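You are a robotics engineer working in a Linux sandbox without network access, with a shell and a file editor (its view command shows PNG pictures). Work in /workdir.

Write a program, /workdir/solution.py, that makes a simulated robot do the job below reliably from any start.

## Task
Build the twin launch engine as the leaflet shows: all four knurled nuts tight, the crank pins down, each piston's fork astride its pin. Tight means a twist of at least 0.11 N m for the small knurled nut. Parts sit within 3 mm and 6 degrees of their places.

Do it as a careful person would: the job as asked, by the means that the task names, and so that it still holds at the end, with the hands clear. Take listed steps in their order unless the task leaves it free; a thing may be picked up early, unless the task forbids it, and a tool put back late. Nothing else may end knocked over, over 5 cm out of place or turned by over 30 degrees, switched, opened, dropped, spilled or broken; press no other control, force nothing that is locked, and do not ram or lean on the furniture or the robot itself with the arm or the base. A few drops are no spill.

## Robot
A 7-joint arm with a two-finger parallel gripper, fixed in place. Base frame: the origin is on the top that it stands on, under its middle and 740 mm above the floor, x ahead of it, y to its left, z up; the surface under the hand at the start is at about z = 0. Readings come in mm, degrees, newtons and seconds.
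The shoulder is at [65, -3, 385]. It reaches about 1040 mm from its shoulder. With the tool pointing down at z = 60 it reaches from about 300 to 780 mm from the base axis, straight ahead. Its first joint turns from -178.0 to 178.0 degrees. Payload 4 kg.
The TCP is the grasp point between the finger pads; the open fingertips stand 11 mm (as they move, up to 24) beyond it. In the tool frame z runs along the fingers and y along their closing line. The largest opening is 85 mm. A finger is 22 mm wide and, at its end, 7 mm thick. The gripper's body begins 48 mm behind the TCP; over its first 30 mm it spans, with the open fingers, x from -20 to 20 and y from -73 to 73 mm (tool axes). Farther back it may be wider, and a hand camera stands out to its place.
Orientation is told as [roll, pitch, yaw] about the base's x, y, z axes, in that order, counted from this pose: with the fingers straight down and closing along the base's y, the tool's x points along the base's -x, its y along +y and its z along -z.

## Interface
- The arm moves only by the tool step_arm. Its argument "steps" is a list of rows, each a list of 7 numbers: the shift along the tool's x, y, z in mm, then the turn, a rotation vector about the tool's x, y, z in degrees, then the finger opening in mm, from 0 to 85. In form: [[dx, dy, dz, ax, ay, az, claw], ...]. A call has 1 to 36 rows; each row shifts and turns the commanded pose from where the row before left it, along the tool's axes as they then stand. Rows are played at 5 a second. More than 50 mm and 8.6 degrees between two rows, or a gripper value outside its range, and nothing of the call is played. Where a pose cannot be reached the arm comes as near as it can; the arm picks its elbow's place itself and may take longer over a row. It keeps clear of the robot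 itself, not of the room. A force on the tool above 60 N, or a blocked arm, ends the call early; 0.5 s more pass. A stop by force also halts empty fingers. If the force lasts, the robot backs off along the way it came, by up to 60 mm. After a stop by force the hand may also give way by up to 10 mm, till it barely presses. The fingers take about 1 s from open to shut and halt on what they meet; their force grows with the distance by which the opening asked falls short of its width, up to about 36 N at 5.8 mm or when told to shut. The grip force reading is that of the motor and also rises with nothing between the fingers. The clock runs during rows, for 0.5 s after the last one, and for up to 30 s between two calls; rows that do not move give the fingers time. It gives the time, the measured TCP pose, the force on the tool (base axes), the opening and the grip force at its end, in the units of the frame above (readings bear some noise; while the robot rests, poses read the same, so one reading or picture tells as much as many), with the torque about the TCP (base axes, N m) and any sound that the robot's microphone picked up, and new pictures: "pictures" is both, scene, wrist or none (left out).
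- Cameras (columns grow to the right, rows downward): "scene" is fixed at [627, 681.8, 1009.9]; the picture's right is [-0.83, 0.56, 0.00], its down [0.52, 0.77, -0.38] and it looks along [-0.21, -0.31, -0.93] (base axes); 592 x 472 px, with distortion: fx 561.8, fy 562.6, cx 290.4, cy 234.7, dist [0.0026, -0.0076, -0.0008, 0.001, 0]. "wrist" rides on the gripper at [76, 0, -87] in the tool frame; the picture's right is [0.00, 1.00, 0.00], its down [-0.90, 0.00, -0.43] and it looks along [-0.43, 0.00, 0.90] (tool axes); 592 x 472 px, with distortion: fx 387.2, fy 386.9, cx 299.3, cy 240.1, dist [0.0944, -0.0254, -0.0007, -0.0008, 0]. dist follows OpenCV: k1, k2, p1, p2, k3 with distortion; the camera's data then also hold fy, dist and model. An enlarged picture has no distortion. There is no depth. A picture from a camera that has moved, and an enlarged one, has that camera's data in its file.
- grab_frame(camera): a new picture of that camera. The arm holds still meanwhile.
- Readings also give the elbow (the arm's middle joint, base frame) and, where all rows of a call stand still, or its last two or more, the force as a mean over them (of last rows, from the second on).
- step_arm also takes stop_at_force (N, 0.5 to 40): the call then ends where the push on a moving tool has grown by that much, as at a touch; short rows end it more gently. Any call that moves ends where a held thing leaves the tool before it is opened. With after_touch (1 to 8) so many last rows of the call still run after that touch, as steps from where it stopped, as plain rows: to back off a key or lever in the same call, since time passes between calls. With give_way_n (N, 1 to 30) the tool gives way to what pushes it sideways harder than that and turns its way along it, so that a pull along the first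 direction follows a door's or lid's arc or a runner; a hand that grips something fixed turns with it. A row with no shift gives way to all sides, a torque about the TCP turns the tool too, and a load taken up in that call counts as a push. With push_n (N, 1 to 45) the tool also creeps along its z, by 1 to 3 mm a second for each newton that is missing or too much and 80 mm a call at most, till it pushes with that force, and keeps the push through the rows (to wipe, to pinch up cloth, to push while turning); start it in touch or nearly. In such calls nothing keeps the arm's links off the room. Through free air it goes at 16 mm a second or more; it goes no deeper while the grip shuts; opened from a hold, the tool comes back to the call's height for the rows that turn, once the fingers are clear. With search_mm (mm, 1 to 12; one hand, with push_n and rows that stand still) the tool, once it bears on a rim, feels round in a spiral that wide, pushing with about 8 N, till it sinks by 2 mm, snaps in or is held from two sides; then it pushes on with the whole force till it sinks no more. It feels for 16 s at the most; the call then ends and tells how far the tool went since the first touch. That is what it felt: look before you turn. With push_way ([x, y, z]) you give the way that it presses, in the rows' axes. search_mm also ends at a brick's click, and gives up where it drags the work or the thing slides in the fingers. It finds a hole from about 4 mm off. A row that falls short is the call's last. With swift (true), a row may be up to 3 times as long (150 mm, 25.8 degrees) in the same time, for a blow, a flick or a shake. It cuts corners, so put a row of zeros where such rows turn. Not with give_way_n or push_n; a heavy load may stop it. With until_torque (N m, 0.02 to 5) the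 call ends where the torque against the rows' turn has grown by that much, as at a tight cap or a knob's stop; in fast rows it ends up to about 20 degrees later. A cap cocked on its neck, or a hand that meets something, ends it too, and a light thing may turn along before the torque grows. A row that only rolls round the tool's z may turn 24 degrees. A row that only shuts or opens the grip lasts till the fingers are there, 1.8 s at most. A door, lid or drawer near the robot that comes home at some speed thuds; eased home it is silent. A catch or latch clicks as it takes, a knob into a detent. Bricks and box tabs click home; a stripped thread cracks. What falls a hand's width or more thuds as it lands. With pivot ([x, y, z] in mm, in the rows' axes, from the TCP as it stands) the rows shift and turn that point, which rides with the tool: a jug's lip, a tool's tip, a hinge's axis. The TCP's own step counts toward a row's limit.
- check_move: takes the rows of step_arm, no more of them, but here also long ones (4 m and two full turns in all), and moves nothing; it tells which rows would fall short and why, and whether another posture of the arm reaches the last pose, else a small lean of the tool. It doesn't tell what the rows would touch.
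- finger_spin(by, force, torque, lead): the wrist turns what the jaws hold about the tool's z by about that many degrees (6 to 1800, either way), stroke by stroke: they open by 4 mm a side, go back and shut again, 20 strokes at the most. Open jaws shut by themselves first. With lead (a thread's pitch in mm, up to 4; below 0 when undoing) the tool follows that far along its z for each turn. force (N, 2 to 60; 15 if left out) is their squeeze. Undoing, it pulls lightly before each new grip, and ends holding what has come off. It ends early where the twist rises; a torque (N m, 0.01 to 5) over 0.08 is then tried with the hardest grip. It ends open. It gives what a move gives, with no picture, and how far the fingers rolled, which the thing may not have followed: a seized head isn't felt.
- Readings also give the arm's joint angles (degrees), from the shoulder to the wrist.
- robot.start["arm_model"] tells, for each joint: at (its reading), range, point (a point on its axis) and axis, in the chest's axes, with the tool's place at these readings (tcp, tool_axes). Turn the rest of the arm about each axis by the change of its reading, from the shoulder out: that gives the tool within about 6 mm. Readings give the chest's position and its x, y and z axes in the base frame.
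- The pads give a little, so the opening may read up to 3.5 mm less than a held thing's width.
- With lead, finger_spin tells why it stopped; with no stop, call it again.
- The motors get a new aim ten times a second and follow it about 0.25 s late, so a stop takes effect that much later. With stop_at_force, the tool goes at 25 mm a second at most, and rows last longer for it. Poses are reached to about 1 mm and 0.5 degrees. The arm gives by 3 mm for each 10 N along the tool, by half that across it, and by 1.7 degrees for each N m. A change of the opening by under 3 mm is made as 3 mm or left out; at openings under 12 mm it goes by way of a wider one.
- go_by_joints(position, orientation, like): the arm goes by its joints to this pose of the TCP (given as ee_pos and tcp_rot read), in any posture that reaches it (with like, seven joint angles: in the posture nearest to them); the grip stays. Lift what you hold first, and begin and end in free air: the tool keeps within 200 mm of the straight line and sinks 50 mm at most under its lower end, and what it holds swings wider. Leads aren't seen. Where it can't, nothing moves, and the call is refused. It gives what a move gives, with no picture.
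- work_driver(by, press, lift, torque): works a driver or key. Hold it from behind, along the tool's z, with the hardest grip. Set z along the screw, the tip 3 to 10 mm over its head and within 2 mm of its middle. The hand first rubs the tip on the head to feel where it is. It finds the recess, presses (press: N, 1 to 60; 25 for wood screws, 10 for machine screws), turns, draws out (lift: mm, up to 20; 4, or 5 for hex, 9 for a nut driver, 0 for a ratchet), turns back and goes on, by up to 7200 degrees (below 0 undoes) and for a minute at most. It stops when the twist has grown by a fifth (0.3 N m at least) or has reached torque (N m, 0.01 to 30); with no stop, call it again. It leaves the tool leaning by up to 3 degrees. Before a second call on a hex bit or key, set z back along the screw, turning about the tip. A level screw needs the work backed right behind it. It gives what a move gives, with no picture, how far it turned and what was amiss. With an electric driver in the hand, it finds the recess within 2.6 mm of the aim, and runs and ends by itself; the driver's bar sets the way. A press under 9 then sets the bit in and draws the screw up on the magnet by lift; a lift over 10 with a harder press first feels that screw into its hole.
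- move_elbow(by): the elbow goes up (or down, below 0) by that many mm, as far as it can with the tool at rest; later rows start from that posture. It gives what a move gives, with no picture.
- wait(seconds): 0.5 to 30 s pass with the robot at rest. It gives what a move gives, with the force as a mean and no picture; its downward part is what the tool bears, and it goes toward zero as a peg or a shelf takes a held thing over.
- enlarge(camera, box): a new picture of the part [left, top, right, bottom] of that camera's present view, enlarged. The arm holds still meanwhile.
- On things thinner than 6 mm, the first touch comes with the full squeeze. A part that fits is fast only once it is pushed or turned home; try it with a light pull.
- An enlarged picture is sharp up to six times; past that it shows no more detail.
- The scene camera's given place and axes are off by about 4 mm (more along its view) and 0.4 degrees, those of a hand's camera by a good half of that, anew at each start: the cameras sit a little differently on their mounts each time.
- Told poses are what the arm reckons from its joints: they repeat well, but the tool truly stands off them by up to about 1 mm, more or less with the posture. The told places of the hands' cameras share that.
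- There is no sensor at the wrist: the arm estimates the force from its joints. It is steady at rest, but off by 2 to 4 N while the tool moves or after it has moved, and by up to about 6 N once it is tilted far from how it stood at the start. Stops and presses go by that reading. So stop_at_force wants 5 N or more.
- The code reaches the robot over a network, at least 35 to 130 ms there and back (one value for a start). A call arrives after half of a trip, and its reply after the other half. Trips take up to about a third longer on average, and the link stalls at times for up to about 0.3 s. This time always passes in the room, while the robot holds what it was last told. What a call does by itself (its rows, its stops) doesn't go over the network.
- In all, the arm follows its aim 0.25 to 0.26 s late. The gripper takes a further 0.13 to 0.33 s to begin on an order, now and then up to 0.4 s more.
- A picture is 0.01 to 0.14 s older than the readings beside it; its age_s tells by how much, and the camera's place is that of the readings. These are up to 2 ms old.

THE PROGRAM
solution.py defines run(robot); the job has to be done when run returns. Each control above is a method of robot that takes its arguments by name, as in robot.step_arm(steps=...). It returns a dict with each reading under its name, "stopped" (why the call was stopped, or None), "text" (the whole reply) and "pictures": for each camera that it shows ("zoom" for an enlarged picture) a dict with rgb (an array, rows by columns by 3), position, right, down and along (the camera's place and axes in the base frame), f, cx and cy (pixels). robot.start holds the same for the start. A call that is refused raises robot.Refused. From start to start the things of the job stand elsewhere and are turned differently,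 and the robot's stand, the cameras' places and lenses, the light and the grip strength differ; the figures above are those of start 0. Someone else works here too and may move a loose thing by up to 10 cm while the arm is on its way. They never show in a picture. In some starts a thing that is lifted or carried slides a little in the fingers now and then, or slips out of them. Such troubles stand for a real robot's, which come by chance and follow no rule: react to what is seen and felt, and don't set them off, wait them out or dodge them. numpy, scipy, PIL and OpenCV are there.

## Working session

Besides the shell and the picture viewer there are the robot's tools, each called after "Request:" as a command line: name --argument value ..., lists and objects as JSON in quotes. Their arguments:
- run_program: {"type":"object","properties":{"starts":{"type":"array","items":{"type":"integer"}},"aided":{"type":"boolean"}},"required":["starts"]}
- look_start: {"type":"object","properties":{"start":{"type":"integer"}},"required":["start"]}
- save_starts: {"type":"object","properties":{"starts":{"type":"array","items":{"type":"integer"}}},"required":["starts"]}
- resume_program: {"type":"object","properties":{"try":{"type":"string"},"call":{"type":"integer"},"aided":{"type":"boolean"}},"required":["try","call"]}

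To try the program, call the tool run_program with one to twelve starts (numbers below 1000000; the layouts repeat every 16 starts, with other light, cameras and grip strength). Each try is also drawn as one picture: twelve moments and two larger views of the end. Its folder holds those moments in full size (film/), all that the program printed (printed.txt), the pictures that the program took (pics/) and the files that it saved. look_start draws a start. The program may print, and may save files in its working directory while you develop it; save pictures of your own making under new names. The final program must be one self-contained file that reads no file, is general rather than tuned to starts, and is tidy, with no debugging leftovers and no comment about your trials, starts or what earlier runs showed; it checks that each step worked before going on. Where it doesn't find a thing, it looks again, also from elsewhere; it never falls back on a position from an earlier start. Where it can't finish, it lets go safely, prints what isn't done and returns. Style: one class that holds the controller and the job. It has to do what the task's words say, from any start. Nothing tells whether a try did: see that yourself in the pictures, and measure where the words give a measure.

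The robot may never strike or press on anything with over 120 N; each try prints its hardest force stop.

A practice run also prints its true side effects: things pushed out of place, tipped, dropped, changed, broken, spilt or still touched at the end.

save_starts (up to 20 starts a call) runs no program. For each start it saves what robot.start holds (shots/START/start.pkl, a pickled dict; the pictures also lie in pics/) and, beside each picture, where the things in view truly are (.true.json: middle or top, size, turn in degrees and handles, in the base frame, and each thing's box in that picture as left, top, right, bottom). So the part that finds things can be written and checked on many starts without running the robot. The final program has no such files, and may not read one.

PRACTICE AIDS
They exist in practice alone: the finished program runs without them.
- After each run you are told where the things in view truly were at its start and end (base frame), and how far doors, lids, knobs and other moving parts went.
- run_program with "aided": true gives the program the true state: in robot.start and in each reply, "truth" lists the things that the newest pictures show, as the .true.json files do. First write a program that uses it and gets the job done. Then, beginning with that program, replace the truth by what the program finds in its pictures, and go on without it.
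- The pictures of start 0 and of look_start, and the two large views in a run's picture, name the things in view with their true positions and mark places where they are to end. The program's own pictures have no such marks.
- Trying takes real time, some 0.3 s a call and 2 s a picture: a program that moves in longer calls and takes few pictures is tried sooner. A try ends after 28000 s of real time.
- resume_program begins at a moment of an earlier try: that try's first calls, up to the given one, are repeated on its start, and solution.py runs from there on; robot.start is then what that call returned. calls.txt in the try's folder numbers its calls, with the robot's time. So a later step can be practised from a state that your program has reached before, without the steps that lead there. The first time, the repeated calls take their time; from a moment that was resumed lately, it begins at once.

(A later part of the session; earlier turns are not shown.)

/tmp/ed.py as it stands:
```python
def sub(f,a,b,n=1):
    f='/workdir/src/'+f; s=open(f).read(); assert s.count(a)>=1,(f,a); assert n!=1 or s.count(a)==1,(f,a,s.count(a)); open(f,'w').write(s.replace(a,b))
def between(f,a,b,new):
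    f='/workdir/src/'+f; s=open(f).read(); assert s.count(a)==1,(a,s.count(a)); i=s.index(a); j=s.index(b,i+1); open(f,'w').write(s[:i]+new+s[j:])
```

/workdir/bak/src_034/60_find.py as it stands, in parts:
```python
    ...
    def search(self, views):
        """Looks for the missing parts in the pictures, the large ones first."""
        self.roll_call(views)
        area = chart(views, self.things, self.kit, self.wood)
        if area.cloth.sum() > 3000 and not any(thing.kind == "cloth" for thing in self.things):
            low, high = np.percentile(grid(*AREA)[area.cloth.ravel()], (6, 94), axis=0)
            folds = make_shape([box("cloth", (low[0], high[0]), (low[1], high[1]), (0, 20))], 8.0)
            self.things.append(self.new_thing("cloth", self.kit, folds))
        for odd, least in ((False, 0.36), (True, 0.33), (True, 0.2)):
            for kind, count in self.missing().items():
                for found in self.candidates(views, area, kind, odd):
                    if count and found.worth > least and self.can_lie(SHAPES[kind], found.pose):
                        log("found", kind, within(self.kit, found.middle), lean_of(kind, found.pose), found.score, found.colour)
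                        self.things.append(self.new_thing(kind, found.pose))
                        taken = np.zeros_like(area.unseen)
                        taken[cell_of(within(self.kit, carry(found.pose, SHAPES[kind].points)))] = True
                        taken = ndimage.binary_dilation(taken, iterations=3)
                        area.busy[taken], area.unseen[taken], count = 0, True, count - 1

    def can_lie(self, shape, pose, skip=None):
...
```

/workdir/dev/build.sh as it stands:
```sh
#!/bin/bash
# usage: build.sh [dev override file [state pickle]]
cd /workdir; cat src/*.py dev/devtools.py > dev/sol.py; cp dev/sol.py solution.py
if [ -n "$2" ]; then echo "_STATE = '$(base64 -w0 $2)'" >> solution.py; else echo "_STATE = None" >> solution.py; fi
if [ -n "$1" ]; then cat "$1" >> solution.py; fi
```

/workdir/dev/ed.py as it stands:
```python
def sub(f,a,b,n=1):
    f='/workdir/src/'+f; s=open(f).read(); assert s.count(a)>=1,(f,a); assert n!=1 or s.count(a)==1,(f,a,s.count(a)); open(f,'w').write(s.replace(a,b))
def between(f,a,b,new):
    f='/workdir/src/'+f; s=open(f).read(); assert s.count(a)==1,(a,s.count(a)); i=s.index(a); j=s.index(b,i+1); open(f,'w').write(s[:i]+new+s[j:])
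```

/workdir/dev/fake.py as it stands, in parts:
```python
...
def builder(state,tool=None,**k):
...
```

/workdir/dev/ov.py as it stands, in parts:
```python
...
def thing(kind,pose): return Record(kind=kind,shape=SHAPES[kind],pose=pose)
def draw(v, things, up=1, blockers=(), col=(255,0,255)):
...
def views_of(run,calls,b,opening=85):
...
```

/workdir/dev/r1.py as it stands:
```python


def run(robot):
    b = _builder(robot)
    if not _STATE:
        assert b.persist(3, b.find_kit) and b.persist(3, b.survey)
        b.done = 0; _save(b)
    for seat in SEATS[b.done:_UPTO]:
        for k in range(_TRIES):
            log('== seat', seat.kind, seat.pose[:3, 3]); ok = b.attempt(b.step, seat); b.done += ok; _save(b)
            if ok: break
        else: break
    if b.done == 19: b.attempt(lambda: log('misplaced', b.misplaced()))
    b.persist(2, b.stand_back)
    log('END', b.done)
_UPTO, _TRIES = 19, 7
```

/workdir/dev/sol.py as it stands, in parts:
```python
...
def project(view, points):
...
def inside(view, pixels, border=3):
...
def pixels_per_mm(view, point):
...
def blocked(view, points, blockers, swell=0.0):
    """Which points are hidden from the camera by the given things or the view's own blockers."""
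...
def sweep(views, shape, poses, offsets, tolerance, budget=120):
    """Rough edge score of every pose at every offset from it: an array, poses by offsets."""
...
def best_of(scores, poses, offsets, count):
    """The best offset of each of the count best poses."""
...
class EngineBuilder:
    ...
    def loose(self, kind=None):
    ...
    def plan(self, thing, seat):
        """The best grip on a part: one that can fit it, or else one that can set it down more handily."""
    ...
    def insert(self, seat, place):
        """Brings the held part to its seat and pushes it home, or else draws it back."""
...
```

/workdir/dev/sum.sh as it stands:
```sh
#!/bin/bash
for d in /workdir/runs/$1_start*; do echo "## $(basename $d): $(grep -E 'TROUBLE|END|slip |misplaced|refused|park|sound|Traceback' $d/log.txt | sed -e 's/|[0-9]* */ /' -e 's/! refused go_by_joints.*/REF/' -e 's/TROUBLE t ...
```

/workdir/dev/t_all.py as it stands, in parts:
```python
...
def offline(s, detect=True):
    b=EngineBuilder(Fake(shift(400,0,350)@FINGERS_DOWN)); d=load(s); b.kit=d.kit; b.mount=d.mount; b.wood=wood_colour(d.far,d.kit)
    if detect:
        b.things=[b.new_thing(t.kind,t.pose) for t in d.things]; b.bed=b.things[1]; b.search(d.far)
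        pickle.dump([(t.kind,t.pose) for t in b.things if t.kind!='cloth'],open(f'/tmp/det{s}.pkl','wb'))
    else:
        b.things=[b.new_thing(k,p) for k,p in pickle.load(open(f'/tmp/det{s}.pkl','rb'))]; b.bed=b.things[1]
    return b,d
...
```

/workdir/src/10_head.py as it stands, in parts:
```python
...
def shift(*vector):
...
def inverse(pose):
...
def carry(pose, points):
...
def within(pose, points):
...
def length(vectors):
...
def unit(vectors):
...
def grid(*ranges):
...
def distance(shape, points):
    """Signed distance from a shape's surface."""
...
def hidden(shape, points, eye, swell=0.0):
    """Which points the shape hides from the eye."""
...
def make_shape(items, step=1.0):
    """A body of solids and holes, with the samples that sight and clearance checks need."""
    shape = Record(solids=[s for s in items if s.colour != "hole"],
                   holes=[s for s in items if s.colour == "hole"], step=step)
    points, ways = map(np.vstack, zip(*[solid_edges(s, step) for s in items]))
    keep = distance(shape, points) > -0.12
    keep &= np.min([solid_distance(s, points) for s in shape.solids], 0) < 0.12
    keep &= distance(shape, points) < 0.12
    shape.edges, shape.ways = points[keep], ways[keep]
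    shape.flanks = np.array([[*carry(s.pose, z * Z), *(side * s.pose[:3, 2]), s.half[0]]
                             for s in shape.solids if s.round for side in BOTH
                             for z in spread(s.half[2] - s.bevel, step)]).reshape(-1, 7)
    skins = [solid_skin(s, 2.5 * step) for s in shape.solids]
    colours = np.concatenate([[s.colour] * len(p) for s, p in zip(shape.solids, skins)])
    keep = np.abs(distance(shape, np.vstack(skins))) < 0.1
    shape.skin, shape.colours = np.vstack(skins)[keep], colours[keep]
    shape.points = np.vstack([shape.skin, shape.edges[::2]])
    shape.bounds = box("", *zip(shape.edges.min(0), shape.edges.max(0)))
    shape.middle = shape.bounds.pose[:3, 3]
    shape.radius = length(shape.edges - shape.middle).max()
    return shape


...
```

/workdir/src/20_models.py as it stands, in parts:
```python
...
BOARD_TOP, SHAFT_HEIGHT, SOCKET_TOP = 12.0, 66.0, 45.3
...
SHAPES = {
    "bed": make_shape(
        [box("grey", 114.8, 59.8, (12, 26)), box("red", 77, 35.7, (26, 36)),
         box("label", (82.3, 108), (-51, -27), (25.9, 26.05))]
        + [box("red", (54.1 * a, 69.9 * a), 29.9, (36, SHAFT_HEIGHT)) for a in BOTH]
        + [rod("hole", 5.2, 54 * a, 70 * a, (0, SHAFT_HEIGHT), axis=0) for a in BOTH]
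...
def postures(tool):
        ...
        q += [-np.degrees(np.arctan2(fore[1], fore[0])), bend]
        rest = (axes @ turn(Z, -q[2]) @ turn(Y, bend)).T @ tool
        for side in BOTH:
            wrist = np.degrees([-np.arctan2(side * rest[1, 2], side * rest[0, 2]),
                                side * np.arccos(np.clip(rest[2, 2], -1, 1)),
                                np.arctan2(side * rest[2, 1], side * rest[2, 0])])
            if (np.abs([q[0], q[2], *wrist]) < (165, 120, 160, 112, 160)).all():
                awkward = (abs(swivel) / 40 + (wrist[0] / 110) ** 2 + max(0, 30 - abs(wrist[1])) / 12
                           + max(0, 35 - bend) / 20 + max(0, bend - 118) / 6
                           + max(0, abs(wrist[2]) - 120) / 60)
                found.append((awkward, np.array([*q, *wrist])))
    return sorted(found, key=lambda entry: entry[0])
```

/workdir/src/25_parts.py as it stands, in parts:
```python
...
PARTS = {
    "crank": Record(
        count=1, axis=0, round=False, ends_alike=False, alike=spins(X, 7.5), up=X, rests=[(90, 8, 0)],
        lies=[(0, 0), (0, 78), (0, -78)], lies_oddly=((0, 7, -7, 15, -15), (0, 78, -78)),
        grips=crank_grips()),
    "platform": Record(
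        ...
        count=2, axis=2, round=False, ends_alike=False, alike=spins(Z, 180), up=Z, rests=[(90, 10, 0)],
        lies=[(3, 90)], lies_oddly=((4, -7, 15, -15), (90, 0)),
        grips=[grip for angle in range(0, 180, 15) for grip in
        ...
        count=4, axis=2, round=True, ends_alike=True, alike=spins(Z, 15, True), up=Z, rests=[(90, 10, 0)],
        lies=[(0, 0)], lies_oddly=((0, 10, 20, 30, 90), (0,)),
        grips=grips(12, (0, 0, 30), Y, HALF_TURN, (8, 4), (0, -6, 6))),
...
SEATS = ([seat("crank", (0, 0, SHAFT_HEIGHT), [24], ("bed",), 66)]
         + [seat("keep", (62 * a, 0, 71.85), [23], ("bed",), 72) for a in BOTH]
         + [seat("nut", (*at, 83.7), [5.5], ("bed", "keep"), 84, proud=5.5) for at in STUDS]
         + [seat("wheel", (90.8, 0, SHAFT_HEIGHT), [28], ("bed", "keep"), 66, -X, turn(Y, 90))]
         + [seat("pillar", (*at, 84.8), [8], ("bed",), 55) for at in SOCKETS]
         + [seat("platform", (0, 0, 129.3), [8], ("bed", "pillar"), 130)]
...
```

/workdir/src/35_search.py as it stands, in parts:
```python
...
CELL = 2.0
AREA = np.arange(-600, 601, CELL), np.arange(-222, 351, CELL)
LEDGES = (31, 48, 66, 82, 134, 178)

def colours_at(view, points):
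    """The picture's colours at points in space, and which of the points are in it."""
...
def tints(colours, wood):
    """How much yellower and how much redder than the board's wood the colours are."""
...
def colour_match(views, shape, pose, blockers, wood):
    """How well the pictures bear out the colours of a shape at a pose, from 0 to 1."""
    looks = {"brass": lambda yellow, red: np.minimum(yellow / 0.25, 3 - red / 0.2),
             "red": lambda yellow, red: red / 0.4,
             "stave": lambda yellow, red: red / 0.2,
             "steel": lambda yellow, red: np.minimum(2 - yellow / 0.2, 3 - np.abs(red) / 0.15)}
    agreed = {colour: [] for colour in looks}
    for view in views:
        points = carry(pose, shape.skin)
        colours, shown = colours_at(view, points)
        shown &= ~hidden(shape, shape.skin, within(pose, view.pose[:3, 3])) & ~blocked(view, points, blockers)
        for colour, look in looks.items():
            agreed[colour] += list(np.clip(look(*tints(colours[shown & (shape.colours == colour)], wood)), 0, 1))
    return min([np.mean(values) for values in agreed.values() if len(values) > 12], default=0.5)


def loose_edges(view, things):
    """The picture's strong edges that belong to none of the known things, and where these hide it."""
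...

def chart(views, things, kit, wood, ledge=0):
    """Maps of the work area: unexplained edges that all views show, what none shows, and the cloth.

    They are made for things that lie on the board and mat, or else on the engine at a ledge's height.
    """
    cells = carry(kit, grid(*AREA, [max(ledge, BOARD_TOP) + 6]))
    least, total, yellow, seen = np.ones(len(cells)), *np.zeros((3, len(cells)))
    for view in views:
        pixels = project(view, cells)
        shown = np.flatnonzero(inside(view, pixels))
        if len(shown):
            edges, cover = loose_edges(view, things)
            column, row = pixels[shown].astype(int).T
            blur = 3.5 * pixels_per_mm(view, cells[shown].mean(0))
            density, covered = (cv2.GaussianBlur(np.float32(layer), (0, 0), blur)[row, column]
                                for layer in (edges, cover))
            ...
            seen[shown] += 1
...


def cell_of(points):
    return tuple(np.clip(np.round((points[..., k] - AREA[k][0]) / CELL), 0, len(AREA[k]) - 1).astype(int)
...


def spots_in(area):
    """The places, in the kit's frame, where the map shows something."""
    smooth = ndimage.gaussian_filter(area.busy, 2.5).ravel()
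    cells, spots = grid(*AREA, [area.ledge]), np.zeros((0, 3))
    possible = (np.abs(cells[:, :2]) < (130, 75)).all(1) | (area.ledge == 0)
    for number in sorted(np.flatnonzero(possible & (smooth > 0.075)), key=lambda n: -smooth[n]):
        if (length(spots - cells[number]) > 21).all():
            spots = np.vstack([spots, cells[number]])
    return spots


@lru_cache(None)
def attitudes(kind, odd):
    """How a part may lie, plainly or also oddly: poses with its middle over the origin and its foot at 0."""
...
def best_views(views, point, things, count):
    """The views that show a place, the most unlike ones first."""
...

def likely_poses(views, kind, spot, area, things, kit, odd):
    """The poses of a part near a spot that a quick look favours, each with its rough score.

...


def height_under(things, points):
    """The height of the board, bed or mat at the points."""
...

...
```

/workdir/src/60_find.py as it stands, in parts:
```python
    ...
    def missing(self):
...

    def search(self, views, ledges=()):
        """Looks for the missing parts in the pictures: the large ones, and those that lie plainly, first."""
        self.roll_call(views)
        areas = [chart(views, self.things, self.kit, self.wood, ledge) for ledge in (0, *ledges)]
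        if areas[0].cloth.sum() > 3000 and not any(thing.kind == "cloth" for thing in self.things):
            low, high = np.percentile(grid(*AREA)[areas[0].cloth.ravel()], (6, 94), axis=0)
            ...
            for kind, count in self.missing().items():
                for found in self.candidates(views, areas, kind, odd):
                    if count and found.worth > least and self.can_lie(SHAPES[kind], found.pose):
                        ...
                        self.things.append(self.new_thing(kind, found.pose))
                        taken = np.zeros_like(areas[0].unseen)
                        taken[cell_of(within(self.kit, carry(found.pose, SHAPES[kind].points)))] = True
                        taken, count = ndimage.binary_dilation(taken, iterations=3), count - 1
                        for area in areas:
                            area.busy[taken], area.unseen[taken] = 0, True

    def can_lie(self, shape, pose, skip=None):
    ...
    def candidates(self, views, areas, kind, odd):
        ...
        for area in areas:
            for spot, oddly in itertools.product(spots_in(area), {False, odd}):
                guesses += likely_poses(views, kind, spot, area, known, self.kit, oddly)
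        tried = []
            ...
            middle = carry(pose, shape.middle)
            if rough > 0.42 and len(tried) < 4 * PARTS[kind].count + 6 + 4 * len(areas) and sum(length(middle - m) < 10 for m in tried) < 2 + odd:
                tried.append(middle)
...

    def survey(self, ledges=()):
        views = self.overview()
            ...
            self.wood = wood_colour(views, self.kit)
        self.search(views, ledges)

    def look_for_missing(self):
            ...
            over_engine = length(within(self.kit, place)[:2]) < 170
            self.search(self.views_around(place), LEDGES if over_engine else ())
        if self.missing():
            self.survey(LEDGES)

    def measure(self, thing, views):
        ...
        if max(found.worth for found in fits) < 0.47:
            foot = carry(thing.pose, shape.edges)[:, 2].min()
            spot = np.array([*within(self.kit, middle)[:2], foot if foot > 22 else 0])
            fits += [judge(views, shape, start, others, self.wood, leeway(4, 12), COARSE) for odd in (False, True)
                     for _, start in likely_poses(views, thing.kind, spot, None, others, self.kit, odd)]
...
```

View /tmp/o.png

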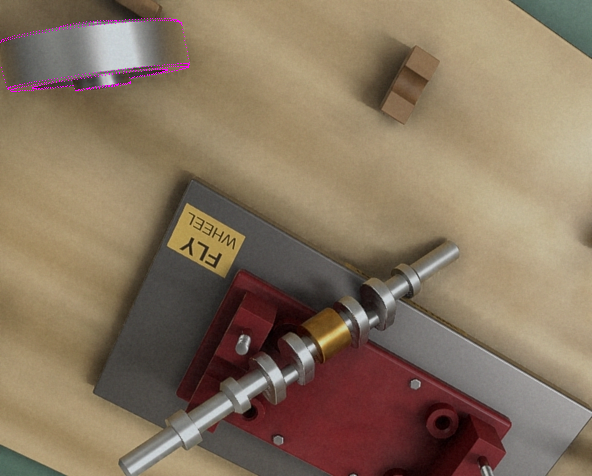

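```bash
cd /workdir/dev; export OMP_NUM_THREADS=1 OPENBLAS_NUM_THREADS=1; python - <<'E'
from ed import *
sub('10_head.py','''    shape.points = np.vstack([shape.skin, shape.edges[::2]])
''','''    shape.normals = unit(np.transpose([distance(shape, shape.skin + way) - distance(shape, shape.skin - way)
                                       for way in 0.1 * np.eye(3)]))
    shape.points = np.vstack([shape.skin, shape.edges[::2]])
''')
sub('35_search.py','''        points = carry(pose, shape.skin)
        colours, shown = colours_at(view, points)
        shown &= ~hidden(shape, shape.skin, within(pose, view.pose[:3, 3])) & ~blocked(view, points, blockers)
''','''        points, eye = carry(pose, shape.skin), within(pose, view.pose[:3, 3])
        colours, shown = colours_at(view, points)
        shown &= (shape.normals @ unit(eye) > 0.25) & ~hidden(shape, shape.skin, eye) & ~blocked(view, points, blockers)
''')
sub('35_search.py','LEDGES = (31, 48, 66, 82, 134, 178)','GROUND, ENGINE_LEVELS = (18,), (36, 52, 68, 84, 140, 184)')
between('35_search.py','def chart(','def cell_of','''def chart(views, things, kit, wood, levels):
    """Maps of the work area at some heights: unexplained edges that all views show, and what none shows.

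    The lowest one also shows the cloth.
    """
    cells = carry(kit, grid(levels, *AREA)[:, [1, 2, 0]])
    least, total, yellow, seen = np.ones(len(cells)), *np.zeros((3, len(cells)))
    for view in views:
        pixels = project(view, cells)
        shown = np.flatnonzero(inside(view, pixels))
        if len(shown):
            edges, cover = loose_edges(view, things)
            column, row = pixels[shown].astype(int).T
            blur = 3.5 * pixels_per_mm(view, cells[shown].mean(0))
            density, covered = (cv2.GaussianBlur(np.float32(layer), (0, 0), blur)[row, column]
                                for layer in (edges, cover))
            shown, density = shown[covered < 0.4], density[covered < 0.4] * blur / 8
            least[shown] = np.minimum(least[shown], density)
            total[shown] += density
            yellow[shown] += tints(colours_at(view, cells[shown] - 12 * Z)[0], wood)[0]
            seen[shown] += 1
    least, total, yellow, seen = (layer.reshape(len(levels), len(AREA[0]), -1) for layer in (least, total, yellow, seen))
    busy = np.sqrt(least * total / np.maximum(seen, 1))
    labels, _ = ndimage.label(ndimage.binary_opening(yellow[0] > 0.3 * seen[0], np.ones((7, 7))))
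    cloth = (labels > 0) & (np.bincount(labels.ravel())[labels] * CELL ** 2 > 5000)
    busy[:, ndimage.binary_dilation(ndimage.binary_fill_holes(cloth), iterations=3)] = 0
    busy -= ndimage.grey_opening(busy, (1, int(220 / CELL), 1))
    return Record(levels=np.array(levels), busy=busy, unseen=seen == 0, cloth=cloth)


''')
between('35_search.py','def spots_in(area):','@lru_cache(None)\ndef attitudes','''def spots_in(area):
    """The places, in the kit's frame, where the maps show something: on the ground (z = 0) or the engine."""
    spots = np.zeros((0, 3))
    for height, busy in zip((0, *area.levels[1:]), area.busy):
        smooth, cells = ndimage.gaussian_filter(busy, 2.5).ravel(), grid(*AREA, [height])
        possible = (np.abs(cells[:, :2]) < (140, 90)).all(1) | (height == 0)
        for number in sorted(np.flatnonzero(possible & (smooth > 0.075)), key=lambda n: -smooth[n]):
            if (length((spots - cells[number]) * (1, 1, 2)) > 21).all():
                spots = np.vstack([spots, cells[number]])
    return spots


''')
between('35_search.py','def likely_poses(','def height_under','''def covers(area, kind, poses, places):
    """Which poses of a part, at which places, lie on what the maps show."""
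    shape, strides = SHAPES[kind], (len(AREA[1]), 1)
    marks = shape.edges[np.argsort(shape.edges[:, PARTS[kind].axis], kind="stable")]
    marks = 0.2 * shape.middle + 0.8 * marks[np.linspace(0, len(marks) - 1, 14).astype(int)]
    marks = marks @ poses[:, :3, :3].transpose(0, 2, 1) + poses[:, None, :3, 3]
    level = np.abs(marks[..., 2:] + (places[0, 2] or BOARD_TOP) - area.levels).argmin(-1)
    at = (level * area.cloth.size + np.round(marks[..., :2] / CELL).astype(int) @ strides
          + np.dot(strides, cell_of(places))[:, None, None])
    filled = np.minimum(area.busy.take(at, mode="clip").astype(np.float32) / 0.06, 1)
    return (filled.mean(2) > 0.45) & (np.maximum(filled, area.unseen.take(at, mode="clip")).mean(2) > 0.82)


def likely_poses(views, kind, spot, area, things, kit, odd):
    """The poses of a part near a spot that a quick look favours, each with its rough score.

    The part lies on the ground there, or has its middle at the spot's height if that is above 0.
    """
    shape, poses = SHAPES[kind], attitudes(kind, odd)
    if spot[2]:
        poses, levels = np.array([shift(*-carry(pose, shape.middle)) @ pose for pose in poses]), (-5, 0, 5)
    else:
        ground = height_under(things, carry(kit, spot + grid([-20, 0, 20], [-20, 0, 20], [0])))
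        levels = np.linspace(ground.min(), ground.max(), 1 + int((np.ptp(ground) + 3) / (6 if odd else 12)))
    cells = grid(*[np.arange(-21, 22, 3.0 if shape.radius > 20 else 2.0)] * 2, [0])
    cells = cells[length(cells) < (22 if area else 10)]
    fits = covers(area, kind, poses, spot + cells) if area else np.ones((len(cells), len(poses)), bool)
    if not fits.any():
        return []
    offsets = np.vstack([cells[fits.any(1)] + level * Z for level in levels]) @ kit[:3, :3].T
    poses = kit @ shift(*spot) @ poses[fits.any(0)]
    views = best_views(views, carry(kit, spot if spot[2] else spot + 20 * Z), things, 3)
    scores = sweep(views, shape, poses, offsets, 1.6, 50)
    return list(zip(np.sort(scores.max(1))[::-1], best_of(scores, poses, offsets, 3 if area else 5)))


''')
sub('60_find.py','def search(self, views, ledges=()):','def search(self, views, levels):')
sub('60_find.py','''        areas = [chart(views, self.things, self.kit, self.wood, ledge) for ledge in (0, *ledges)]
''','''        area = chart(views, self.things, self.kit, self.wood, levels)
''')
sub('60_find.py','''                        taken = np.zeros_like(areas[0].unseen)''','''                        taken = np.zeros_like(area.cloth)''')
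sub('60_find.py','''                        taken, count = ndimage.binary_dilation(taken, iterations=3), count - 1
                        for area in areas:
                            area.busy[taken], area.unseen[taken] = 0, True
''','''                        taken = ndimage.binary_dilation(taken, iterations=3)
                        area.busy[:, taken], area.unseen[:, taken], count = 0, True, count - 1
''')
sub('60_find.py','areas[0]','area',2)
sub('60_find.py','''        for area in areas:
            for spot, oddly in itertools.product(spots_in(area), {False, odd}):
                guesses += likely_poses(views, kind, spot, area, known, self.kit, oddly)''','''        for spot, oddly in itertools.product(spots_in(area), {False, odd}):
            guesses += likely_poses(views, kind, spot, area, known, self.kit, oddly)''')
sub('60_find.py','4 * len(areas)','4 * len(area.levels)')
sub('60_find.py','views, areas, kind','views, area, kind',2)
sub('60_find.py','def survey(self, ledges=()):','def survey(self, levels=GROUND):')
sub('60_find.py','self.search(views, ledges)','self.search(views, levels)')
sub('60_find.py','LEDGES if over_engine else ())','GROUND + ENGINE_LEVELS * bool(over_engine))')
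sub('60_find.py','self.survey(LEDGES)','self.survey(GROUND + ENGINE_LEVELS)')
sub('60_find.py','''            foot = carry(thing.pose, shape.edges)[:, 2].min()
            spot = np.array([*within(self.kit, middle)[:2], foot if foot > 22 else 0])
''','''            spot = within(self.kit, middle) * (1, 1, carry(thing.pose, shape.edges)[:, 2].min() > 22)
''')
sub('25_parts.py','lies_oddly=((0, 7, -7, 15, -15), (0, 78, -78))','lies_oddly=((0, 7, -7, 15, -15, 23, -23, 32, -32), (0, 78, -78))')
sub('25_parts.py','lies_oddly=((4, -7, 15, -15), (90, 0))','lies_oddly=((4, -7, 15, -15, 25, -25, 35, -35), (90, 0))')
sub('25_parts.py','lies_oddly=((0, 10, 20, 30, 90), (0,))','lies_oddly=((0, 10, 20, 30, 42, 55, 90), (0,))')
E
sed -i 's/b.search(d.far)/b.search(d.far,GROUND)/' t_all.py; cd ..; dev/build.sh dev/r1.py; cat > /tmp/w.py <<'E'
import sys,re,time; sys.path.insert(0,'/workdir/dev')
from fake import *
R='/workdir/runs/034_start16'
b=builder(R+'/state_0072.pkl'); vs=views_of(R,range(73,104),b); print(len(vs),b.missing())
t0=time.time(); b.search(vs,GROUND+ENGINE_LEVELS); print(time.time()-t0,b.missing())
ts=b.loose('crank')
if ts: print(inverse(b.kit)@ts[0].pose); p=b.plan(ts[0],SEATS[0]); print(p)
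cv2.imwrite('/tmp/o.png',np.hstack([draw(v,ts) for v in best_views(vs,carry(b.kit,60*Z),[],3)])[...,::-1])
E
python /tmp/w.py
```

```text
12 {'crank': 1}
found crank [35.7 -22.4 61.6] 59.40 0.52 0.68
28.639503955841064 {}
[[  0.47  -0.73   0.5   31.47]
 [  0.72  -0.01  -0.69 -33.9 ]
 [  0.51   0.69   0.52  57.08]
 [  0.     0.     0.     1.  ]]
namespace(cost=np.float64(2.588773478624143), tool=array([[  0.47,   0.84,  -0.27, 398.97],
       [  0.72,  -0.55,  -0.43, 311.44],
       [ -0.51,   0.  ,  -0.86,  72.84],
       [  0.  ,   0.  ,   0.  ,   1.  ]]), width=19.8, opening=31.8, direct=True)
```

```bash
cd /workdir/dev; export OMP_NUM_THREADS=1 OPENBLAS_NUM_THREADS=1; (timeout 560 python t_all.py det 0 11 14 15 8 12 1 > /tmp/a.txt 2>&1 & timeout 560 python t_all.py det 6 9 5 2 3 4 7 > /tmp/b.txt 2>&1; wait); cat /tmp/a.txt /tmp/b.txt
```

```text
L0 23s missing {}: nut[-377, 43, 6] l90 9.9 PARK w17+12 t15 (2s) | nut[-364, -125, 18] l0 5.6 w17+12 t30 (4s) | head[241, 99, 12] l0 7.4 w18+12 t15 (7s) | 
L11 29s missing {}: crank[36, -75, 22] l90 5.4 w70+7 t4 (2s) | keep[-380, -124, 14] l17 9.7 w58+12 t39 (0s) | 
L14 25s missing {}: wheel[156, 45, 48] l90 3.6 w72+12 t24 (9s) | 
L15 21s missing {}: crank[29, -78, 22] l90 6.5 w70+4 t2 (2s) | keep[-374, -171, 15] l20 5.9 w16+12 t10 (2s) | wheel[153, 85, 49] l90 5.4 w72+12 t31 (7s) | piston[285, 50, 13] l0 5.1 w8+12 t15 (2s) | head[205, 3, 12] l0 6.0 w18+12 t0 (2s) | head[286, -21, 13] l0 5.6 w18+12 t0 (2s) | 
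L8 38s missing {}: cylinder[187, 115, 12] l0 5.7 w37+12 t30 (4s) | piston[285, 50, 13] l0 6.1 w8+12 t15 (2s) | head[168, -1, 13] l0 6.1 w18+12 t0 (3s) | head[374, -108, 8] l42 3.5 w18+12 t42 (11s) | 
L12 56s missing {}: [ERR wheel [-2.  1.  2.]] [ERR cylinder [-1.  3. -1.]] [ERR keep [1. 2. 3.]] [ERR keep [0. 2. 2.]] [ERR crank [-25.  -5.   0.]] nut[-381, -24, 9] l9 3.9 w17+12 t15 (10s) | nut[-338, -200, 13] l90 8.7 PARK w17+12 t18 (2s) | wheel[156, 175, 13] l0 7.2 w72+4 t45 (15s) | 
L1 22s missing {}: head[379, -114, 2] l17 7.2 w18+12 t30 (4s) | 
L6 16s missing {}: cylinder[398, -101, 20] l90 6.1 w37+12 t31 (1s) | head[344, 14, 12] l0 6.6 w18+12 t0 (2s) | 
L9 37s missing {}: keep[-325, -75, 17] l0 7.2 w58+12 t15 (2s) | nut[-176, -6, 18] l0 8.8 w17+12 t0 (8s) | nut[-123, -171, 18] l0 6.2 w17+12 t0 (2s) | nut[-291, -32, 18] l0 5.1 w17+12 t0 (2s) | pillar[-156, -43, 61] l0 6.6 w12+12 t0 (2s) | pillar[-156, -93, 61] l0 6.0 w12+12 t0 (2s) | platform[-262, 57, 24] l0 6.6 w56+12 t30 (3s) | cylinder[394, -40, 19] l90 6.4 PARK w37+12 t0 (1s) | head[262, -197, 7] l37 5.6 w18+12 t8 (7s) | head[355, -195, 8] l40 6.4 w38+12 t7 (8s) | 
L5 18s missing {}: [ERR keep [ 0. -0.  4.]] keep[-361, -87, 18] l0 7.6 w16+12 t30 (1s) | nut[-313, -203, 6] l0 1.8 PARK w17+12 t43 (9s) | nut[-364, -200, 7] l0 2.5 PARK w17+12 t48 (6s) | cylinder[194, 139, 19] l90 9.4 PARK w37+12 t15 (1s) | 
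L2 26s missing {}: keep[-255, -19, 18] l14 6.8 w58+7 t44 (5s) | nut[-350, 87, 18] l0 5.8 w17+12 t0 (1s) | nut[-383, -32, 5] l15 3.5 PARK w17+12 t10 (8s) | 
L3 23s missing {}: [ERR keep [1. 0. 3.]] 
L4 24s missing {}: keep[-337, -116, 19] l0 5.8 w58+12 t30 (1s) | keep[-392, 11, 11] l90 8.8 PARK w58+12 t30 (1s) | nut[-244, -117, 18] l0 2.7 PARK w17+12 t11 (16s) | nut[-288, -205, 6] l0 9.6 w17+7 t45 (2s) | head[349, 38, 12] l0 5.8 w18+12 t0 (2s) | 
L7 27s missing {}: nut[-378, -186, 10] l45 6.9 w17+12 t18 (3s) | cylinder[212, 100, 12] l0 7.5 w37+12 t60 (2s) | piston[285, 50, 13] l0 5.1 w8+12 t15 (2s) | head[220, 0, 13] l0 6.0 w18+12 t0 (2s) | head[329, -10, 12] l0 5.8 w18+12 t0 (2s) | 
```

```bash
cd /workdir/dev; python - <<'E'
from ed import *
sub('20_models.py','max(0, bend - 118) / 6','max(0, bend - 118) / 20')
E
cd ..; dev/build.sh dev/r1.py
```

```text
(no output)
```

Request:
run_program --starts '[32,38,41,43,45,46,47,37]'

```text
start 32: the program ran to its end; ended at 2076 s after 1027 calls; force stops 0; side effects: none; picture: runs/036_start32/film.png
truly, at the start (base frame, mm): bright twin crank middle [479.0, 423.0, 21.0], turned 45.0 degrees; brass bearing keep middle [592.0, 268.0, 18.0], turned -103.0 degrees; brass bearing keep middle [601.0, 404.0, 18.0], turned -122.0 degrees; maroon disc wheel middle [261.0, 356.0, 48.0], turned 127.0 degrees; turned pillar middle [628.0, 363.0, 61.0], turned -180.0 degrees; turned pillar middle [628.0, 313.0, 61.0], turned -180.0 degrees; turned pillar middle [581.0, 363.0, 61.0], turned -180.0 degrees; turned pillar middle [581.0, 313.0, 61.0], turned -180.0 degrees; maroon cylinder platform middle [687.0, 213.0, 24.0], turned -180.0 degrees; lagged cylinder middle [170.0, 339.0, 38.0], turned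 -140.0 degrees; fork-ended piston middle [230.0, 220.0, 87.0], turned -180.0 degrees; brass gland head middle [184.0, 173.0, 23.0], turned 175.0 degrees; lagged cylinder middle [91.0, 264.0, 38.0], turned 24.0 degrees; fork-ended piston middle [140.0, 220.0, 87.0], turned 180.0 degrees; brass gland head middle [74.0, 443.0, 23.0], turned 71.0 degrees; small knurled nut middle [789.0, 394.0, 18.0], turned 6.0 degrees
truly, at the end (base frame, mm): bright twin crank middle [412.0, 270.0, 62.0], turned 180.0 degrees; brass bearing keep middle [487.0, 271.0, 72.0], turned 180.0 degrees; brass bearing keep middle [363.0, 270.0, 72.0], turned -180.0 degrees; maroon disc wheel middle [334.0, 270.0, 65.0], turned 0.0 degrees; turned pillar middle [382.0, 249.0, 85.0], turned 161.0 degrees; turned pillar middle [382.0, 291.0, 85.0], turned 174.0 degrees; turned pillar middle [468.0, 249.0, 85.0], turned 154.0 degrees; turned pillar middle [468.0, 291.0, 85.0], turned -163.0 degrees; maroon cylinder platform middle [425.0, 271.0, 129.0], turned 180.0 degrees; lagged cylinder middle [449.0, 270.0, 153.0], turned -160.0 degrees; fork-ended piston middle [448.0, 270.0, 123.0], turned 180.0 degrees; brass gland head middle [448.0, 270.0, 183.0], turned 126.0 degrees; lagged cylinder middle [401.0, 270.0, 153.0], turned -37.0 degrees; fork-ended piston middle [400.0, 270.0, 123.0], turned -179.0 degrees; brass gland head middle [400.0, 271.0, 183.0], turned 75.0 degrees; small knurled nut middle [363.0, 249.0, 84.0], turned 99.0 degrees

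start 38: the program ran to its end; ended at 1675 s after 788 calls; force stops 0; side effects: none; picture: runs/036_start38/film.png
truly, at the start (base frame, mm): bright twin crank middle [590.0, 61.0, 30.0], turned 135.0 degrees; brass bearing keep middle [782.0, -236.0, 18.0], turned -68.0 degrees; brass bearing keep middle [715.0, -329.0, 18.0], turned 96.0 degrees; maroon disc wheel middle [372.0, -70.0, 48.0], turned 171.0 degrees; turned pillar middle [701.0, -117.0, 61.0], turned 135.0 degrees; turned pillar middle [665.0, -152.0, 61.0], turned 135.0 degrees; turned pillar middle [668.0, -83.0, 61.0], turned 135.0 degrees; turned pillar middle [632.0, -119.0, 61.0], turned 135.0 degrees; maroon cylinder platform middle [636.0, -264.0, 24.0], turned 135.0 degrees; lagged cylinder middle [450.0, 226.0, 38.0], turned 148.0 degrees; fork-ended piston middle [318.0, 64.0, 87.0], turned 135.0 degrees; brass gland head middle [369.0, 126.0, 23.0], turned 82.0 degrees; lagged cylinder middle [262.0, 331.0, 18.0], turned 47.0 degrees; fork-ended piston middle [255.0, 127.0, 87.0], turned 135.0 degrees; brass gland head middle [238.0, 194.0, 23.0], turned -134.0 degrees; small knurled nut middle [716.0, -247.0, 18.0], turned -64.0 degrees
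truly, at the end (base frame, mm): bright twin crank middle [483.0, -30.0, 62.0], turned 135.0 degrees; brass bearing keep middle [536.0, -82.0, 72.0], turned 135.0 degrees; brass bearing keep middle [448.0, 5.0, 72.0], turned -45.0 degrees; maroon disc wheel middle [427.0, 25.0, 65.0], turned 135.0 degrees; turned pillar middle [476.0, 6.0, 85.0], turned 137.0 degrees; turned pillar middle [537.0, -54.0, 85.0], turned 150.0 degrees; maroon cylinder platform middle [492.0, -39.0, 129.0], turned 135.0 degrees; lagged cylinder middle [508.0, -56.0, 153.0], turned 107.0 degrees; fork-ended piston middle [318.0, 64.0, 87.0], turned 135.0 degrees; brass gland head middle [369.0, 126.0, 23.0], turned 82.0 degrees; lagged cylinder middle [262.0, 331.0, 18.0], turned 47.0 degrees; fork-ended piston middle [255.0, 127.0, 87.0], turned 135.0 degrees; brass gland head middle [238.0, 194.0, 23.0], turned -134.0 degrees; small knurled nut middle [463.0, 20.0, 84.0], turned -90.0 degrees; small knurled nut middle [433.0, -10.0, 84.0], turned -32.0 degrees; small knurled nut middle [521.0, -97.0, 84.0], turned 145.0 degrees

start 41: the program ran to its end; ended at 2039 s after 954 calls; force stops 0; side effects: none; picture: runs/036_start41/film.png
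truly, at the start (base frame, mm): bright twin crank middle [485.0, -165.0, 30.0], turned 45.0 degrees; brass bearing keep middle [209.0, -350.0, 18.0], turned 45.0 degrees; brass bearing keep middle [191.0, -389.0, 18.0], turned -142.0 degrees; maroon disc wheel middle [558.0, 19.0, 48.0], turned 0.0 degrees; turned pillar middle [308.0, -276.0, 61.0], turned 45.0 degrees; turned pillar middle [272.0, -241.0, 61.0], turned 45.0 degrees; turned pillar middle [341.0, -243.0, 61.0], turned 45.0 degrees; turned pillar middle [305.0, -208.0, 61.0], turned 45.0 degrees; maroon cylinder platform middle [160.0, -212.0, 24.0], turned 45.0 degrees; lagged cylinder middle [470.0, -117.0, 38.0], turned 145.0 degrees; fork-ended piston middle [488.0, 106.0, 87.0], turned 45.0 degrees; brass gland head middle [714.0, -26.0, 15.0], turned 136.0 degrees; fork-ended piston middle [552.0, 170.0, 87.0], turned 45.0 degrees; brass gland head middle [779.0, 41.0, 16.0], turned 25.0 degrees; small knurled nut middle [260.0, -433.0, 18.0], turned 31.0 degrees; small knurled nut middle [419.0, -275.0, 18.0], turned 120.0 degrees
truly, at the end (base frame, mm): bright twin crank middle [394.0, -58.0, 62.0], turned 45.0 degrees; brass bearing keep middle [341.0, -111.0, 72.0], turned -135.0 degrees; brass bearing keep middle [429.0, -24.0, 72.0], turned 45.0 degrees; maroon disc wheel middle [449.0, -3.0, 65.0], turned -135.0 degrees; turned pillar middle [430.0, -51.0, 85.0], turned -43.0 degrees; turned pillar middle [340.0, -83.0, 85.0], turned -91.0 degrees; turned pillar middle [369.0, -112.0, 85.0], turned 8.0 degrees; maroon cylinder platform middle [385.0, -67.0, 129.0], turned -135.0 degrees; lagged cylinder middle [367.0, -84.0, 153.0], turned 143.0 degrees; fork-ended piston middle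 [368.0, -84.0, 123.0], turned 45.0 degrees; brass gland head middle [367.0, -84.0, 183.0], turned -7.0 degrees; lagged cylinder middle [401.0, -51.0, 153.0], turned -14.0 degrees; fork-ended piston middle [401.0, -50.0, 123.0], turned 45.0 degrees; brass gland head middle [401.0, -51.0, 183.0], turned -145.0 degrees; small knurled nut middle [326.0, -96.0, 84.0], turned 95.0 degrees; small knurled nut middle [444.0, -38.0, 84.0], turned 165.0 degrees

start 43: the program ran to its end; ended at 1600 s after 789 calls; force stops 0; side effects: none; picture: runs/036_start43/film.png
truly, at the start (base frame, mm): bright twin crank middle [376.0, 349.0, 21.0], turned 179.0 degrees; brass bearing keep middle [803.0, 392.0, 15.0], turned -147.0 degrees; brass bearing keep middle [731.0, 302.0, 18.0], turned 105.0 degrees; maroon disc wheel middle [329.0, 408.0, 48.0], turned -93.0 degrees; turned pillar middle [628.0, 363.0, 61.0], turned -180.0 degrees; turned pillar middle [628.0, 313.0, 61.0], turned -180.0 degrees; turned pillar middle [581.0, 363.0, 61.0], turned -180.0 degrees; turned pillar middle [581.0, 313.0, 61.0], turned -180.0 degrees; maroon cylinder platform middle [687.0, 213.0, 24.0], turned -180.0 degrees; lagged cylinder middle [187.0, 257.0, 38.0], turned -82.0 degrees; fork-ended piston middle [230.0, 220.0, 87.0], turned -180.0 degrees; brass gland head middle [174.0, 396.0, 23.0], turned -138.0 degrees; lagged cylinder middle [66.0, 254.0, 38.0], turned -11.0 degrees; fork-ended piston middle [140.0, 220.0, 87.0], turned -180.0 degrees; brass gland head middle [139.0, 474.0, 13.0], turned 12.0 degrees; small knurled nut middle [740.0, 441.0, 18.0], turned 165.0 degrees
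truly, at the end (base frame, mm): bright twin crank middle [412.0, 270.0, 62.0], turned 180.0 degrees; brass bearing keep middle [363.0, 270.0, 72.0], turned 180.0 degrees; brass bearing keep middle [487.0, 269.0, 72.0], turned 180.0 degrees; maroon disc wheel middle [329.0, 408.0, 48.0], turned -94.0 degrees; turned pillar middle [628.0, 363.0, 61.0], turned 180.0 degrees; turned pillar middle [628.0, 313.0, 61.0], turned 180.0 degrees; turned pillar middle [581.0, 363.0, 61.0], turned 180.0 degrees; turned pillar middle [581.0, 313.0, 61.0], turned 180.0 degrees; maroon cylinder platform middle [687.0, 213.0, 24.0], turned 180.0 degrees; lagged cylinder middle [187.0, 257.0, 38.0], turned -82.0 degrees; fork-ended piston middle [230.0, 220.0, 87.0], turned 180.0 degrees; brass gland head middle [174.0, 396.0, 23.0], turned -138.0 degrees; lagged cylinder middle [66.0, 254.0, 38.0], turned -12.0 degrees; fork-ended piston middle [140.0, 220.0, 87.0], turned 180.0 degrees; brass gland head middle [139.0, 474.0, 13.0], turned 12.0 degrees; small knurled nut middle [363.0, 291.0, 84.0], turned 0.0 degrees

start 45: the program ran to its end; ended at 2398 s after 1215 calls; force stops 0; side effects: none; picture: runs/036_start45/film.png
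truly, at the start (base frame, mm): bright twin crank middle [374.0, 510.0, 30.0], turned 180.0 degrees; brass bearing keep middle [725.0, 563.0, 16.0], turned 177.0 degrees; brass bearing keep middle [621.0, 399.0, 18.0], turned -156.0 degrees; maroon disc wheel middle [205.0, 441.0, 48.0], turned -160.0 degrees; turned pillar middle [578.0, 463.0, 61.0], turned 180.0 degrees; turned pillar middle [578.0, 413.0, 61.0], turned 180.0 degrees; turned pillar middle [531.0, 463.0, 61.0], turned 180.0 degrees; turned pillar middle [531.0, 413.0, 61.0], turned 180.0 degrees; maroon cylinder platform middle [637.0, 313.0, 24.0], turned 180.0 degrees; lagged cylinder middle [133.0, 356.0, 38.0], turned 4.0 degrees; fork-ended piston middle [180.0, 320.0, 87.0], turned -180.0 degrees; brass gland head middle [177.0, 265.0, 23.0], turned 139.0 degrees; lagged cylinder middle [15.0, 320.0, 38.0], turned 169.0 degrees; fork-ended piston middle [90.0, 320.0, 87.0], turned 180.0 degrees; brass gland head middle [73.0, 366.0, 23.0], turned 8.0 degrees; small knurled nut middle [616.0, 472.0, 18.0], turned 8.0 degrees
truly, at the end (base frame, mm): bright twin crank middle [363.0, 370.0, 62.0], turned 180.0 degrees; brass bearing keep middle [314.0, 371.0, 72.0], turned 0.0 degrees; brass bearing keep middle [438.0, 371.0, 72.0], turned 0.0 degrees; maroon disc wheel middle [285.0, 370.0, 65.0], turned 180.0 degrees; turned pillar middle [333.0, 350.0, 85.0], turned 165.0 degrees; turned pillar middle [332.0, 391.0, 85.0], turned 156.0 degrees; turned pillar middle [419.0, 349.0, 85.0], turned -74.0 degrees; turned pillar middle [419.0, 391.0, 85.0], turned -160.0 degrees; maroon cylinder platform middle [375.0, 371.0, 129.0], turned 180.0 degrees; lagged cylinder middle [399.0,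 371.0, 153.0], turned -145.0 degrees; fork-ended piston middle [399.0, 371.0, 123.0], turned -5.0 degrees; brass gland head middle [399.0, 371.0, 183.0], turned -159.0 degrees; lagged cylinder middle [351.0, 371.0, 153.0], turned 87.0 degrees; fork-ended piston middle [351.0, 371.0, 123.0], turned 0.0 degrees; brass gland head middle [351.0, 371.0, 183.0], turned -157.0 degrees; small knurled nut middle [438.0, 391.0, 84.0], turned 23.0 degrees

start 46: the program ran to its end; ended at 1963 s after 1041 calls; force stops 0; side effects: none; picture: runs/036_start46/film.png
truly, at the start (base frame, mm): bright twin crank middle [578.0, 112.0, 21.0], turned -47.0 degrees; brass bearing keep middle [774.0, -215.0, 18.0], turned 135.0 degrees; brass bearing keep middle [676.0, -203.0, 18.0], turned -49.0 degrees; maroon disc wheel middle [350.0, 40.0, 48.0], turned -33.0 degrees; turned pillar middle [701.0, -116.0, 61.0], turned 135.0 degrees; turned pillar middle [665.0, -152.0, 61.0], turned 135.0 degrees; turned pillar middle [668.0, -83.0, 61.0], turned 135.0 degrees; turned pillar middle [632.0, -119.0, 61.0], turned 135.0 degrees; maroon cylinder platform middle [637.0, -264.0, 24.0], turned 135.0 degrees; lagged cylinder middle [340.0, 178.0, 38.0], turned -146.0 degrees; fork-ended piston middle [318.0, 64.0, 87.0], turned 135.0 degrees; brass gland head middle [395.0, 121.0, 23.0], turned 71.0 degrees; lagged cylinder middle [365.0, 265.0, 38.0], turned 120.0 degrees; fork-ended piston middle [255.0, 127.0, 87.0], turned 135.0 degrees; brass gland head middle [392.0, 348.0, 13.0], turned -62.0 degrees; small knurled nut middle [669.0, -39.0, 18.0], turned 112.0 degrees
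truly, at the end (base frame, mm): bright twin crank middle [482.0, -30.0, 62.0], turned 135.0 degrees; brass bearing keep middle [448.0, 5.0, 72.0], turned 135.0 degrees; brass bearing keep middle [535.0, -83.0, 72.0], turned 135.0 degrees; maroon disc wheel middle [427.0, 25.0, 65.0], turned -45.0 degrees; turned pillar middle [446.0, -23.0, 85.0], turned 108.0 degrees; turned pillar middle [476.0, 7.0, 85.0], turned 110.0 degrees; turned pillar middle [507.0, -84.0, 85.0], turned 123.0 degrees; turned pillar middle [537.0, -54.0, 85.0], turned 151.0 degrees; maroon cylinder platform middle [491.0, -39.0, 129.0], turned 135.0 degrees; lagged cylinder middle [508.0, -56.0, 153.0], turned 177.0 degrees; fork-ended piston middle [508.0, -56.0, 123.0], turned 135.0 degrees; brass gland head middle [508.0, -55.0, 183.0], turned 116.0 degrees; lagged cylinder middle [474.0, -22.0, 153.0], turned 51.0 degrees; fork-ended piston middle [474.0, -21.0, 123.0], turned 134.0 degrees; brass gland head middle [474.0, -21.0, 183.0], turned -107.0 degrees; small knurled nut middle [550.0, -68.0, 84.0], turned 163.0 degrees

start 47: the program ran to its end; ended at 1979 s after 1032 calls; force stops 0; side effects: none; picture: runs/036_start47/film.png
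truly, at the start (base frame, mm): bright twin crank middle [504.0, 68.0, 21.0], turned -38.0 degrees; brass bearing keep middle [653.0, -182.0, 18.0], turned -107.0 degrees; brass bearing keep middle [842.0, -147.0, 16.0], turned -127.0 degrees; maroon disc wheel middle [288.0, 45.0, 48.0], turned 125.0 degrees; turned pillar middle [665.0, -81.0, 61.0], turned 135.0 degrees; turned pillar middle [630.0, -117.0, 61.0], turned 135.0 degrees; turned pillar middle [632.0, -48.0, 61.0], turned 135.0 degrees; turned pillar middle [597.0, -83.0, 61.0], turned 135.0 degrees; maroon cylinder platform middle [601.0, -229.0, 24.0], turned 135.0 degrees; lagged cylinder middle [399.0, 286.0, 38.0], turned -109.0 degrees; fork-ended piston middle [283.0, 99.0, 87.0], turned 135.0 degrees; brass gland head middle [309.0, 139.0, 23.0], turned -43.0 degrees; lagged cylinder middle [229.0, 284.0, 38.0], turned 163.0 degrees; fork-ended piston middle [219.0, 163.0, 87.0], turned 135.0 degrees; brass gland head middle [268.0, 214.0, 23.0], turned -140.0 degrees; small knurled nut middle [692.0, -235.0, 18.0], turned -2.0 degrees
truly, at the end (base frame, mm): bright twin crank middle [447.0, 6.0, 62.0], turned 135.0 degrees; brass bearing keep middle [500.0, -47.0, 72.0], turned -45.0 degrees; brass bearing keep middle [412.0, 41.0, 72.0], turned 135.0 degrees; maroon disc wheel middle [392.0, 61.0, 65.0], turned 135.0 degrees; turned pillar middle [440.0, 42.0, 85.0], turned 175.0 degrees; turned pillar middle [472.0, -48.0, 85.0], turned 103.0 degrees; turned pillar middle [501.0, -19.0, 85.0], turned 173.0 degrees; maroon cylinder platform middle [456.0, -3.0, 129.0], turned 135.0 degrees; lagged cylinder middle [473.0, -20.0, 153.0], turned -53.0 degrees; fork-ended piston middle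 [473.0, -20.0, 123.0], turned 135.0 degrees; brass gland head middle [473.0, -20.0, 183.0], turned 115.0 degrees; lagged cylinder middle [439.0, 14.0, 153.0], turned 74.0 degrees; fork-ended piston middle [439.0, 14.0, 123.0], turned 136.0 degrees; brass gland head middle [440.0, 14.0, 183.0], turned -106.0 degrees; small knurled nut middle [427.0, 56.0, 84.0], turned 52.0 degrees; small knurled nut middle [515.0, -32.0, 84.0], turned 125.0 degrees

start 37: the program ran to its end; ended at 1269 s after 509 calls; force stops 0; side effects: none; picture: runs/036_start37/film.png
truly, at the start (base frame, mm): bright twin crank middle [374.0, 560.0, 30.0], turned -180.0 degrees; brass bearing keep middle [736.0, 507.0, 18.0], turned 171.0 degrees; brass bearing keep middle [532.0, 409.0, 18.0], turned -172.0 degrees; maroon disc wheel middle [207.0, 496.0, 48.0], turned -10.0 degrees; turned pillar middle [578.0, 513.0, 61.0], turned 180.0 degrees; turned pillar middle [578.0, 463.0, 61.0], turned 180.0 degrees; turned pillar middle [531.0, 513.0, 61.0], turned -180.0 degrees; turned pillar middle [531.0, 463.0, 61.0], turned 180.0 degrees; maroon cylinder platform middle [637.0, 363.0, 24.0], turned -180.0 degrees; lagged cylinder middle [182.0, 257.0, 19.0], turned 0.0 degrees; fork-ended piston middle [180.0, 370.0, 87.0], turned -180.0 degrees; brass gland head middle [253.0, 323.0, 23.0], turned 3.0 degrees; lagged cylinder middle [33.0, 417.0, 38.0], turned -115.0 degrees; fork-ended piston middle [90.0, 370.0, 87.0], turned -180.0 degrees; brass gland head middle [52.0, 622.0, 13.0], turned 175.0 degrees; small knurled nut middle [688.0, 622.0, 6.0], turned 103.0 degrees
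truly, at the end (base frame, mm): bright twin crank middle [362.0, 421.0, 62.0], turned -180.0 degrees; brass bearing keep middle [313.0, 420.0, 72.0], turned 0.0 degrees; brass bearing keep middle [437.0, 420.0, 72.0], turned 0.0 degrees; maroon disc wheel middle [207.0, 496.0, 48.0], turned -10.0 degrees; turned pillar middle [578.0, 513.0, 61.0], turned -180.0 degrees; turned pillar middle [578.0, 463.0, 61.0], turned -180.0 degrees; turned pillar middle [531.0, 513.0, 61.0], turned -180.0 degrees; turned pillar middle [531.0, 463.0, 61.0], turned -180.0 degrees; maroon cylinder platform middle [637.0, 363.0, 24.0], turned -180.0 degrees; lagged cylinder middle [182.0, 257.0, 19.0], turned 0.0 degrees; fork-ended piston middle [180.0, 370.0, 87.0], turned -180.0 degrees; brass gland head middle [253.0, 323.0, 23.0], turned 3.0 degrees; lagged cylinder middle [33.0, 417.0, 38.0], turned -115.0 degrees; fork-ended piston middle [90.0, 370.0, 87.0], turned -180.0 degrees; brass gland head middle [52.0, 623.0, 13.0], turned 175.0 degrees; small knurled nut middle [313.0, 441.0, 84.0], turned -135.0 degrees
```

```bash
cd /workdir; dev/sum.sh 036 12; grep -l leant runs/036*/log.txt
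```

```text
## 036_start32: 396 park [-7.68 -117.9 45.1] 90.35;424 REF;1021 misplaced ();1022 END 19;
## 036_start37: 69 slip 0.00 21.20 [-13.07 -139.0 133.1];69 crank slipped out of the fingers;209 REF;382 park [280.2 -78.7 42.3] 4.92;465 nut cannot be gripped where it lies;508 END 6;
## 036_start38: 111 slip 45.20 1.20 [-344.4 -66.0 38.3];111 keep slipped out of the fingers;739 arm found no free way;788 END 14;
## 036_start41: 191 REF;735 park [256.2 -68.7 44.0] 90.24;952 misplaced ();953 END 19;
## 036_start43: 173 keep is no longer where it was;212 REF;328 park [3.45 -107.1 39.7] 105.32;329 REF;527 nut does not sit right;786 END 6;
## 036_start45: 151 park [305.6 -118.2 43.3] 14.81;152 REF;233 nut did not go home;763 slip 0.00 11.20 [239.2 14.18 123.1];763 cylinder slipped out of the fingers;793 cylinder is no longer where it was;831 slip 24.30 1.10 [157.3 10.59 125.0];831 cylinder slipped out of the fingers;970 REF;1048 slip 0.00 22.60 [197.3 106.0 126.6];1048 head slipped out of the fingers;1085 REF;
## 036_start46: 199 keep is no longer where it was;1040 misplaced ();1041 END 19;
## 036_start47: 155 keep is no longer where it was;951 REF;1023 misplaced ();1024 END 19;
```

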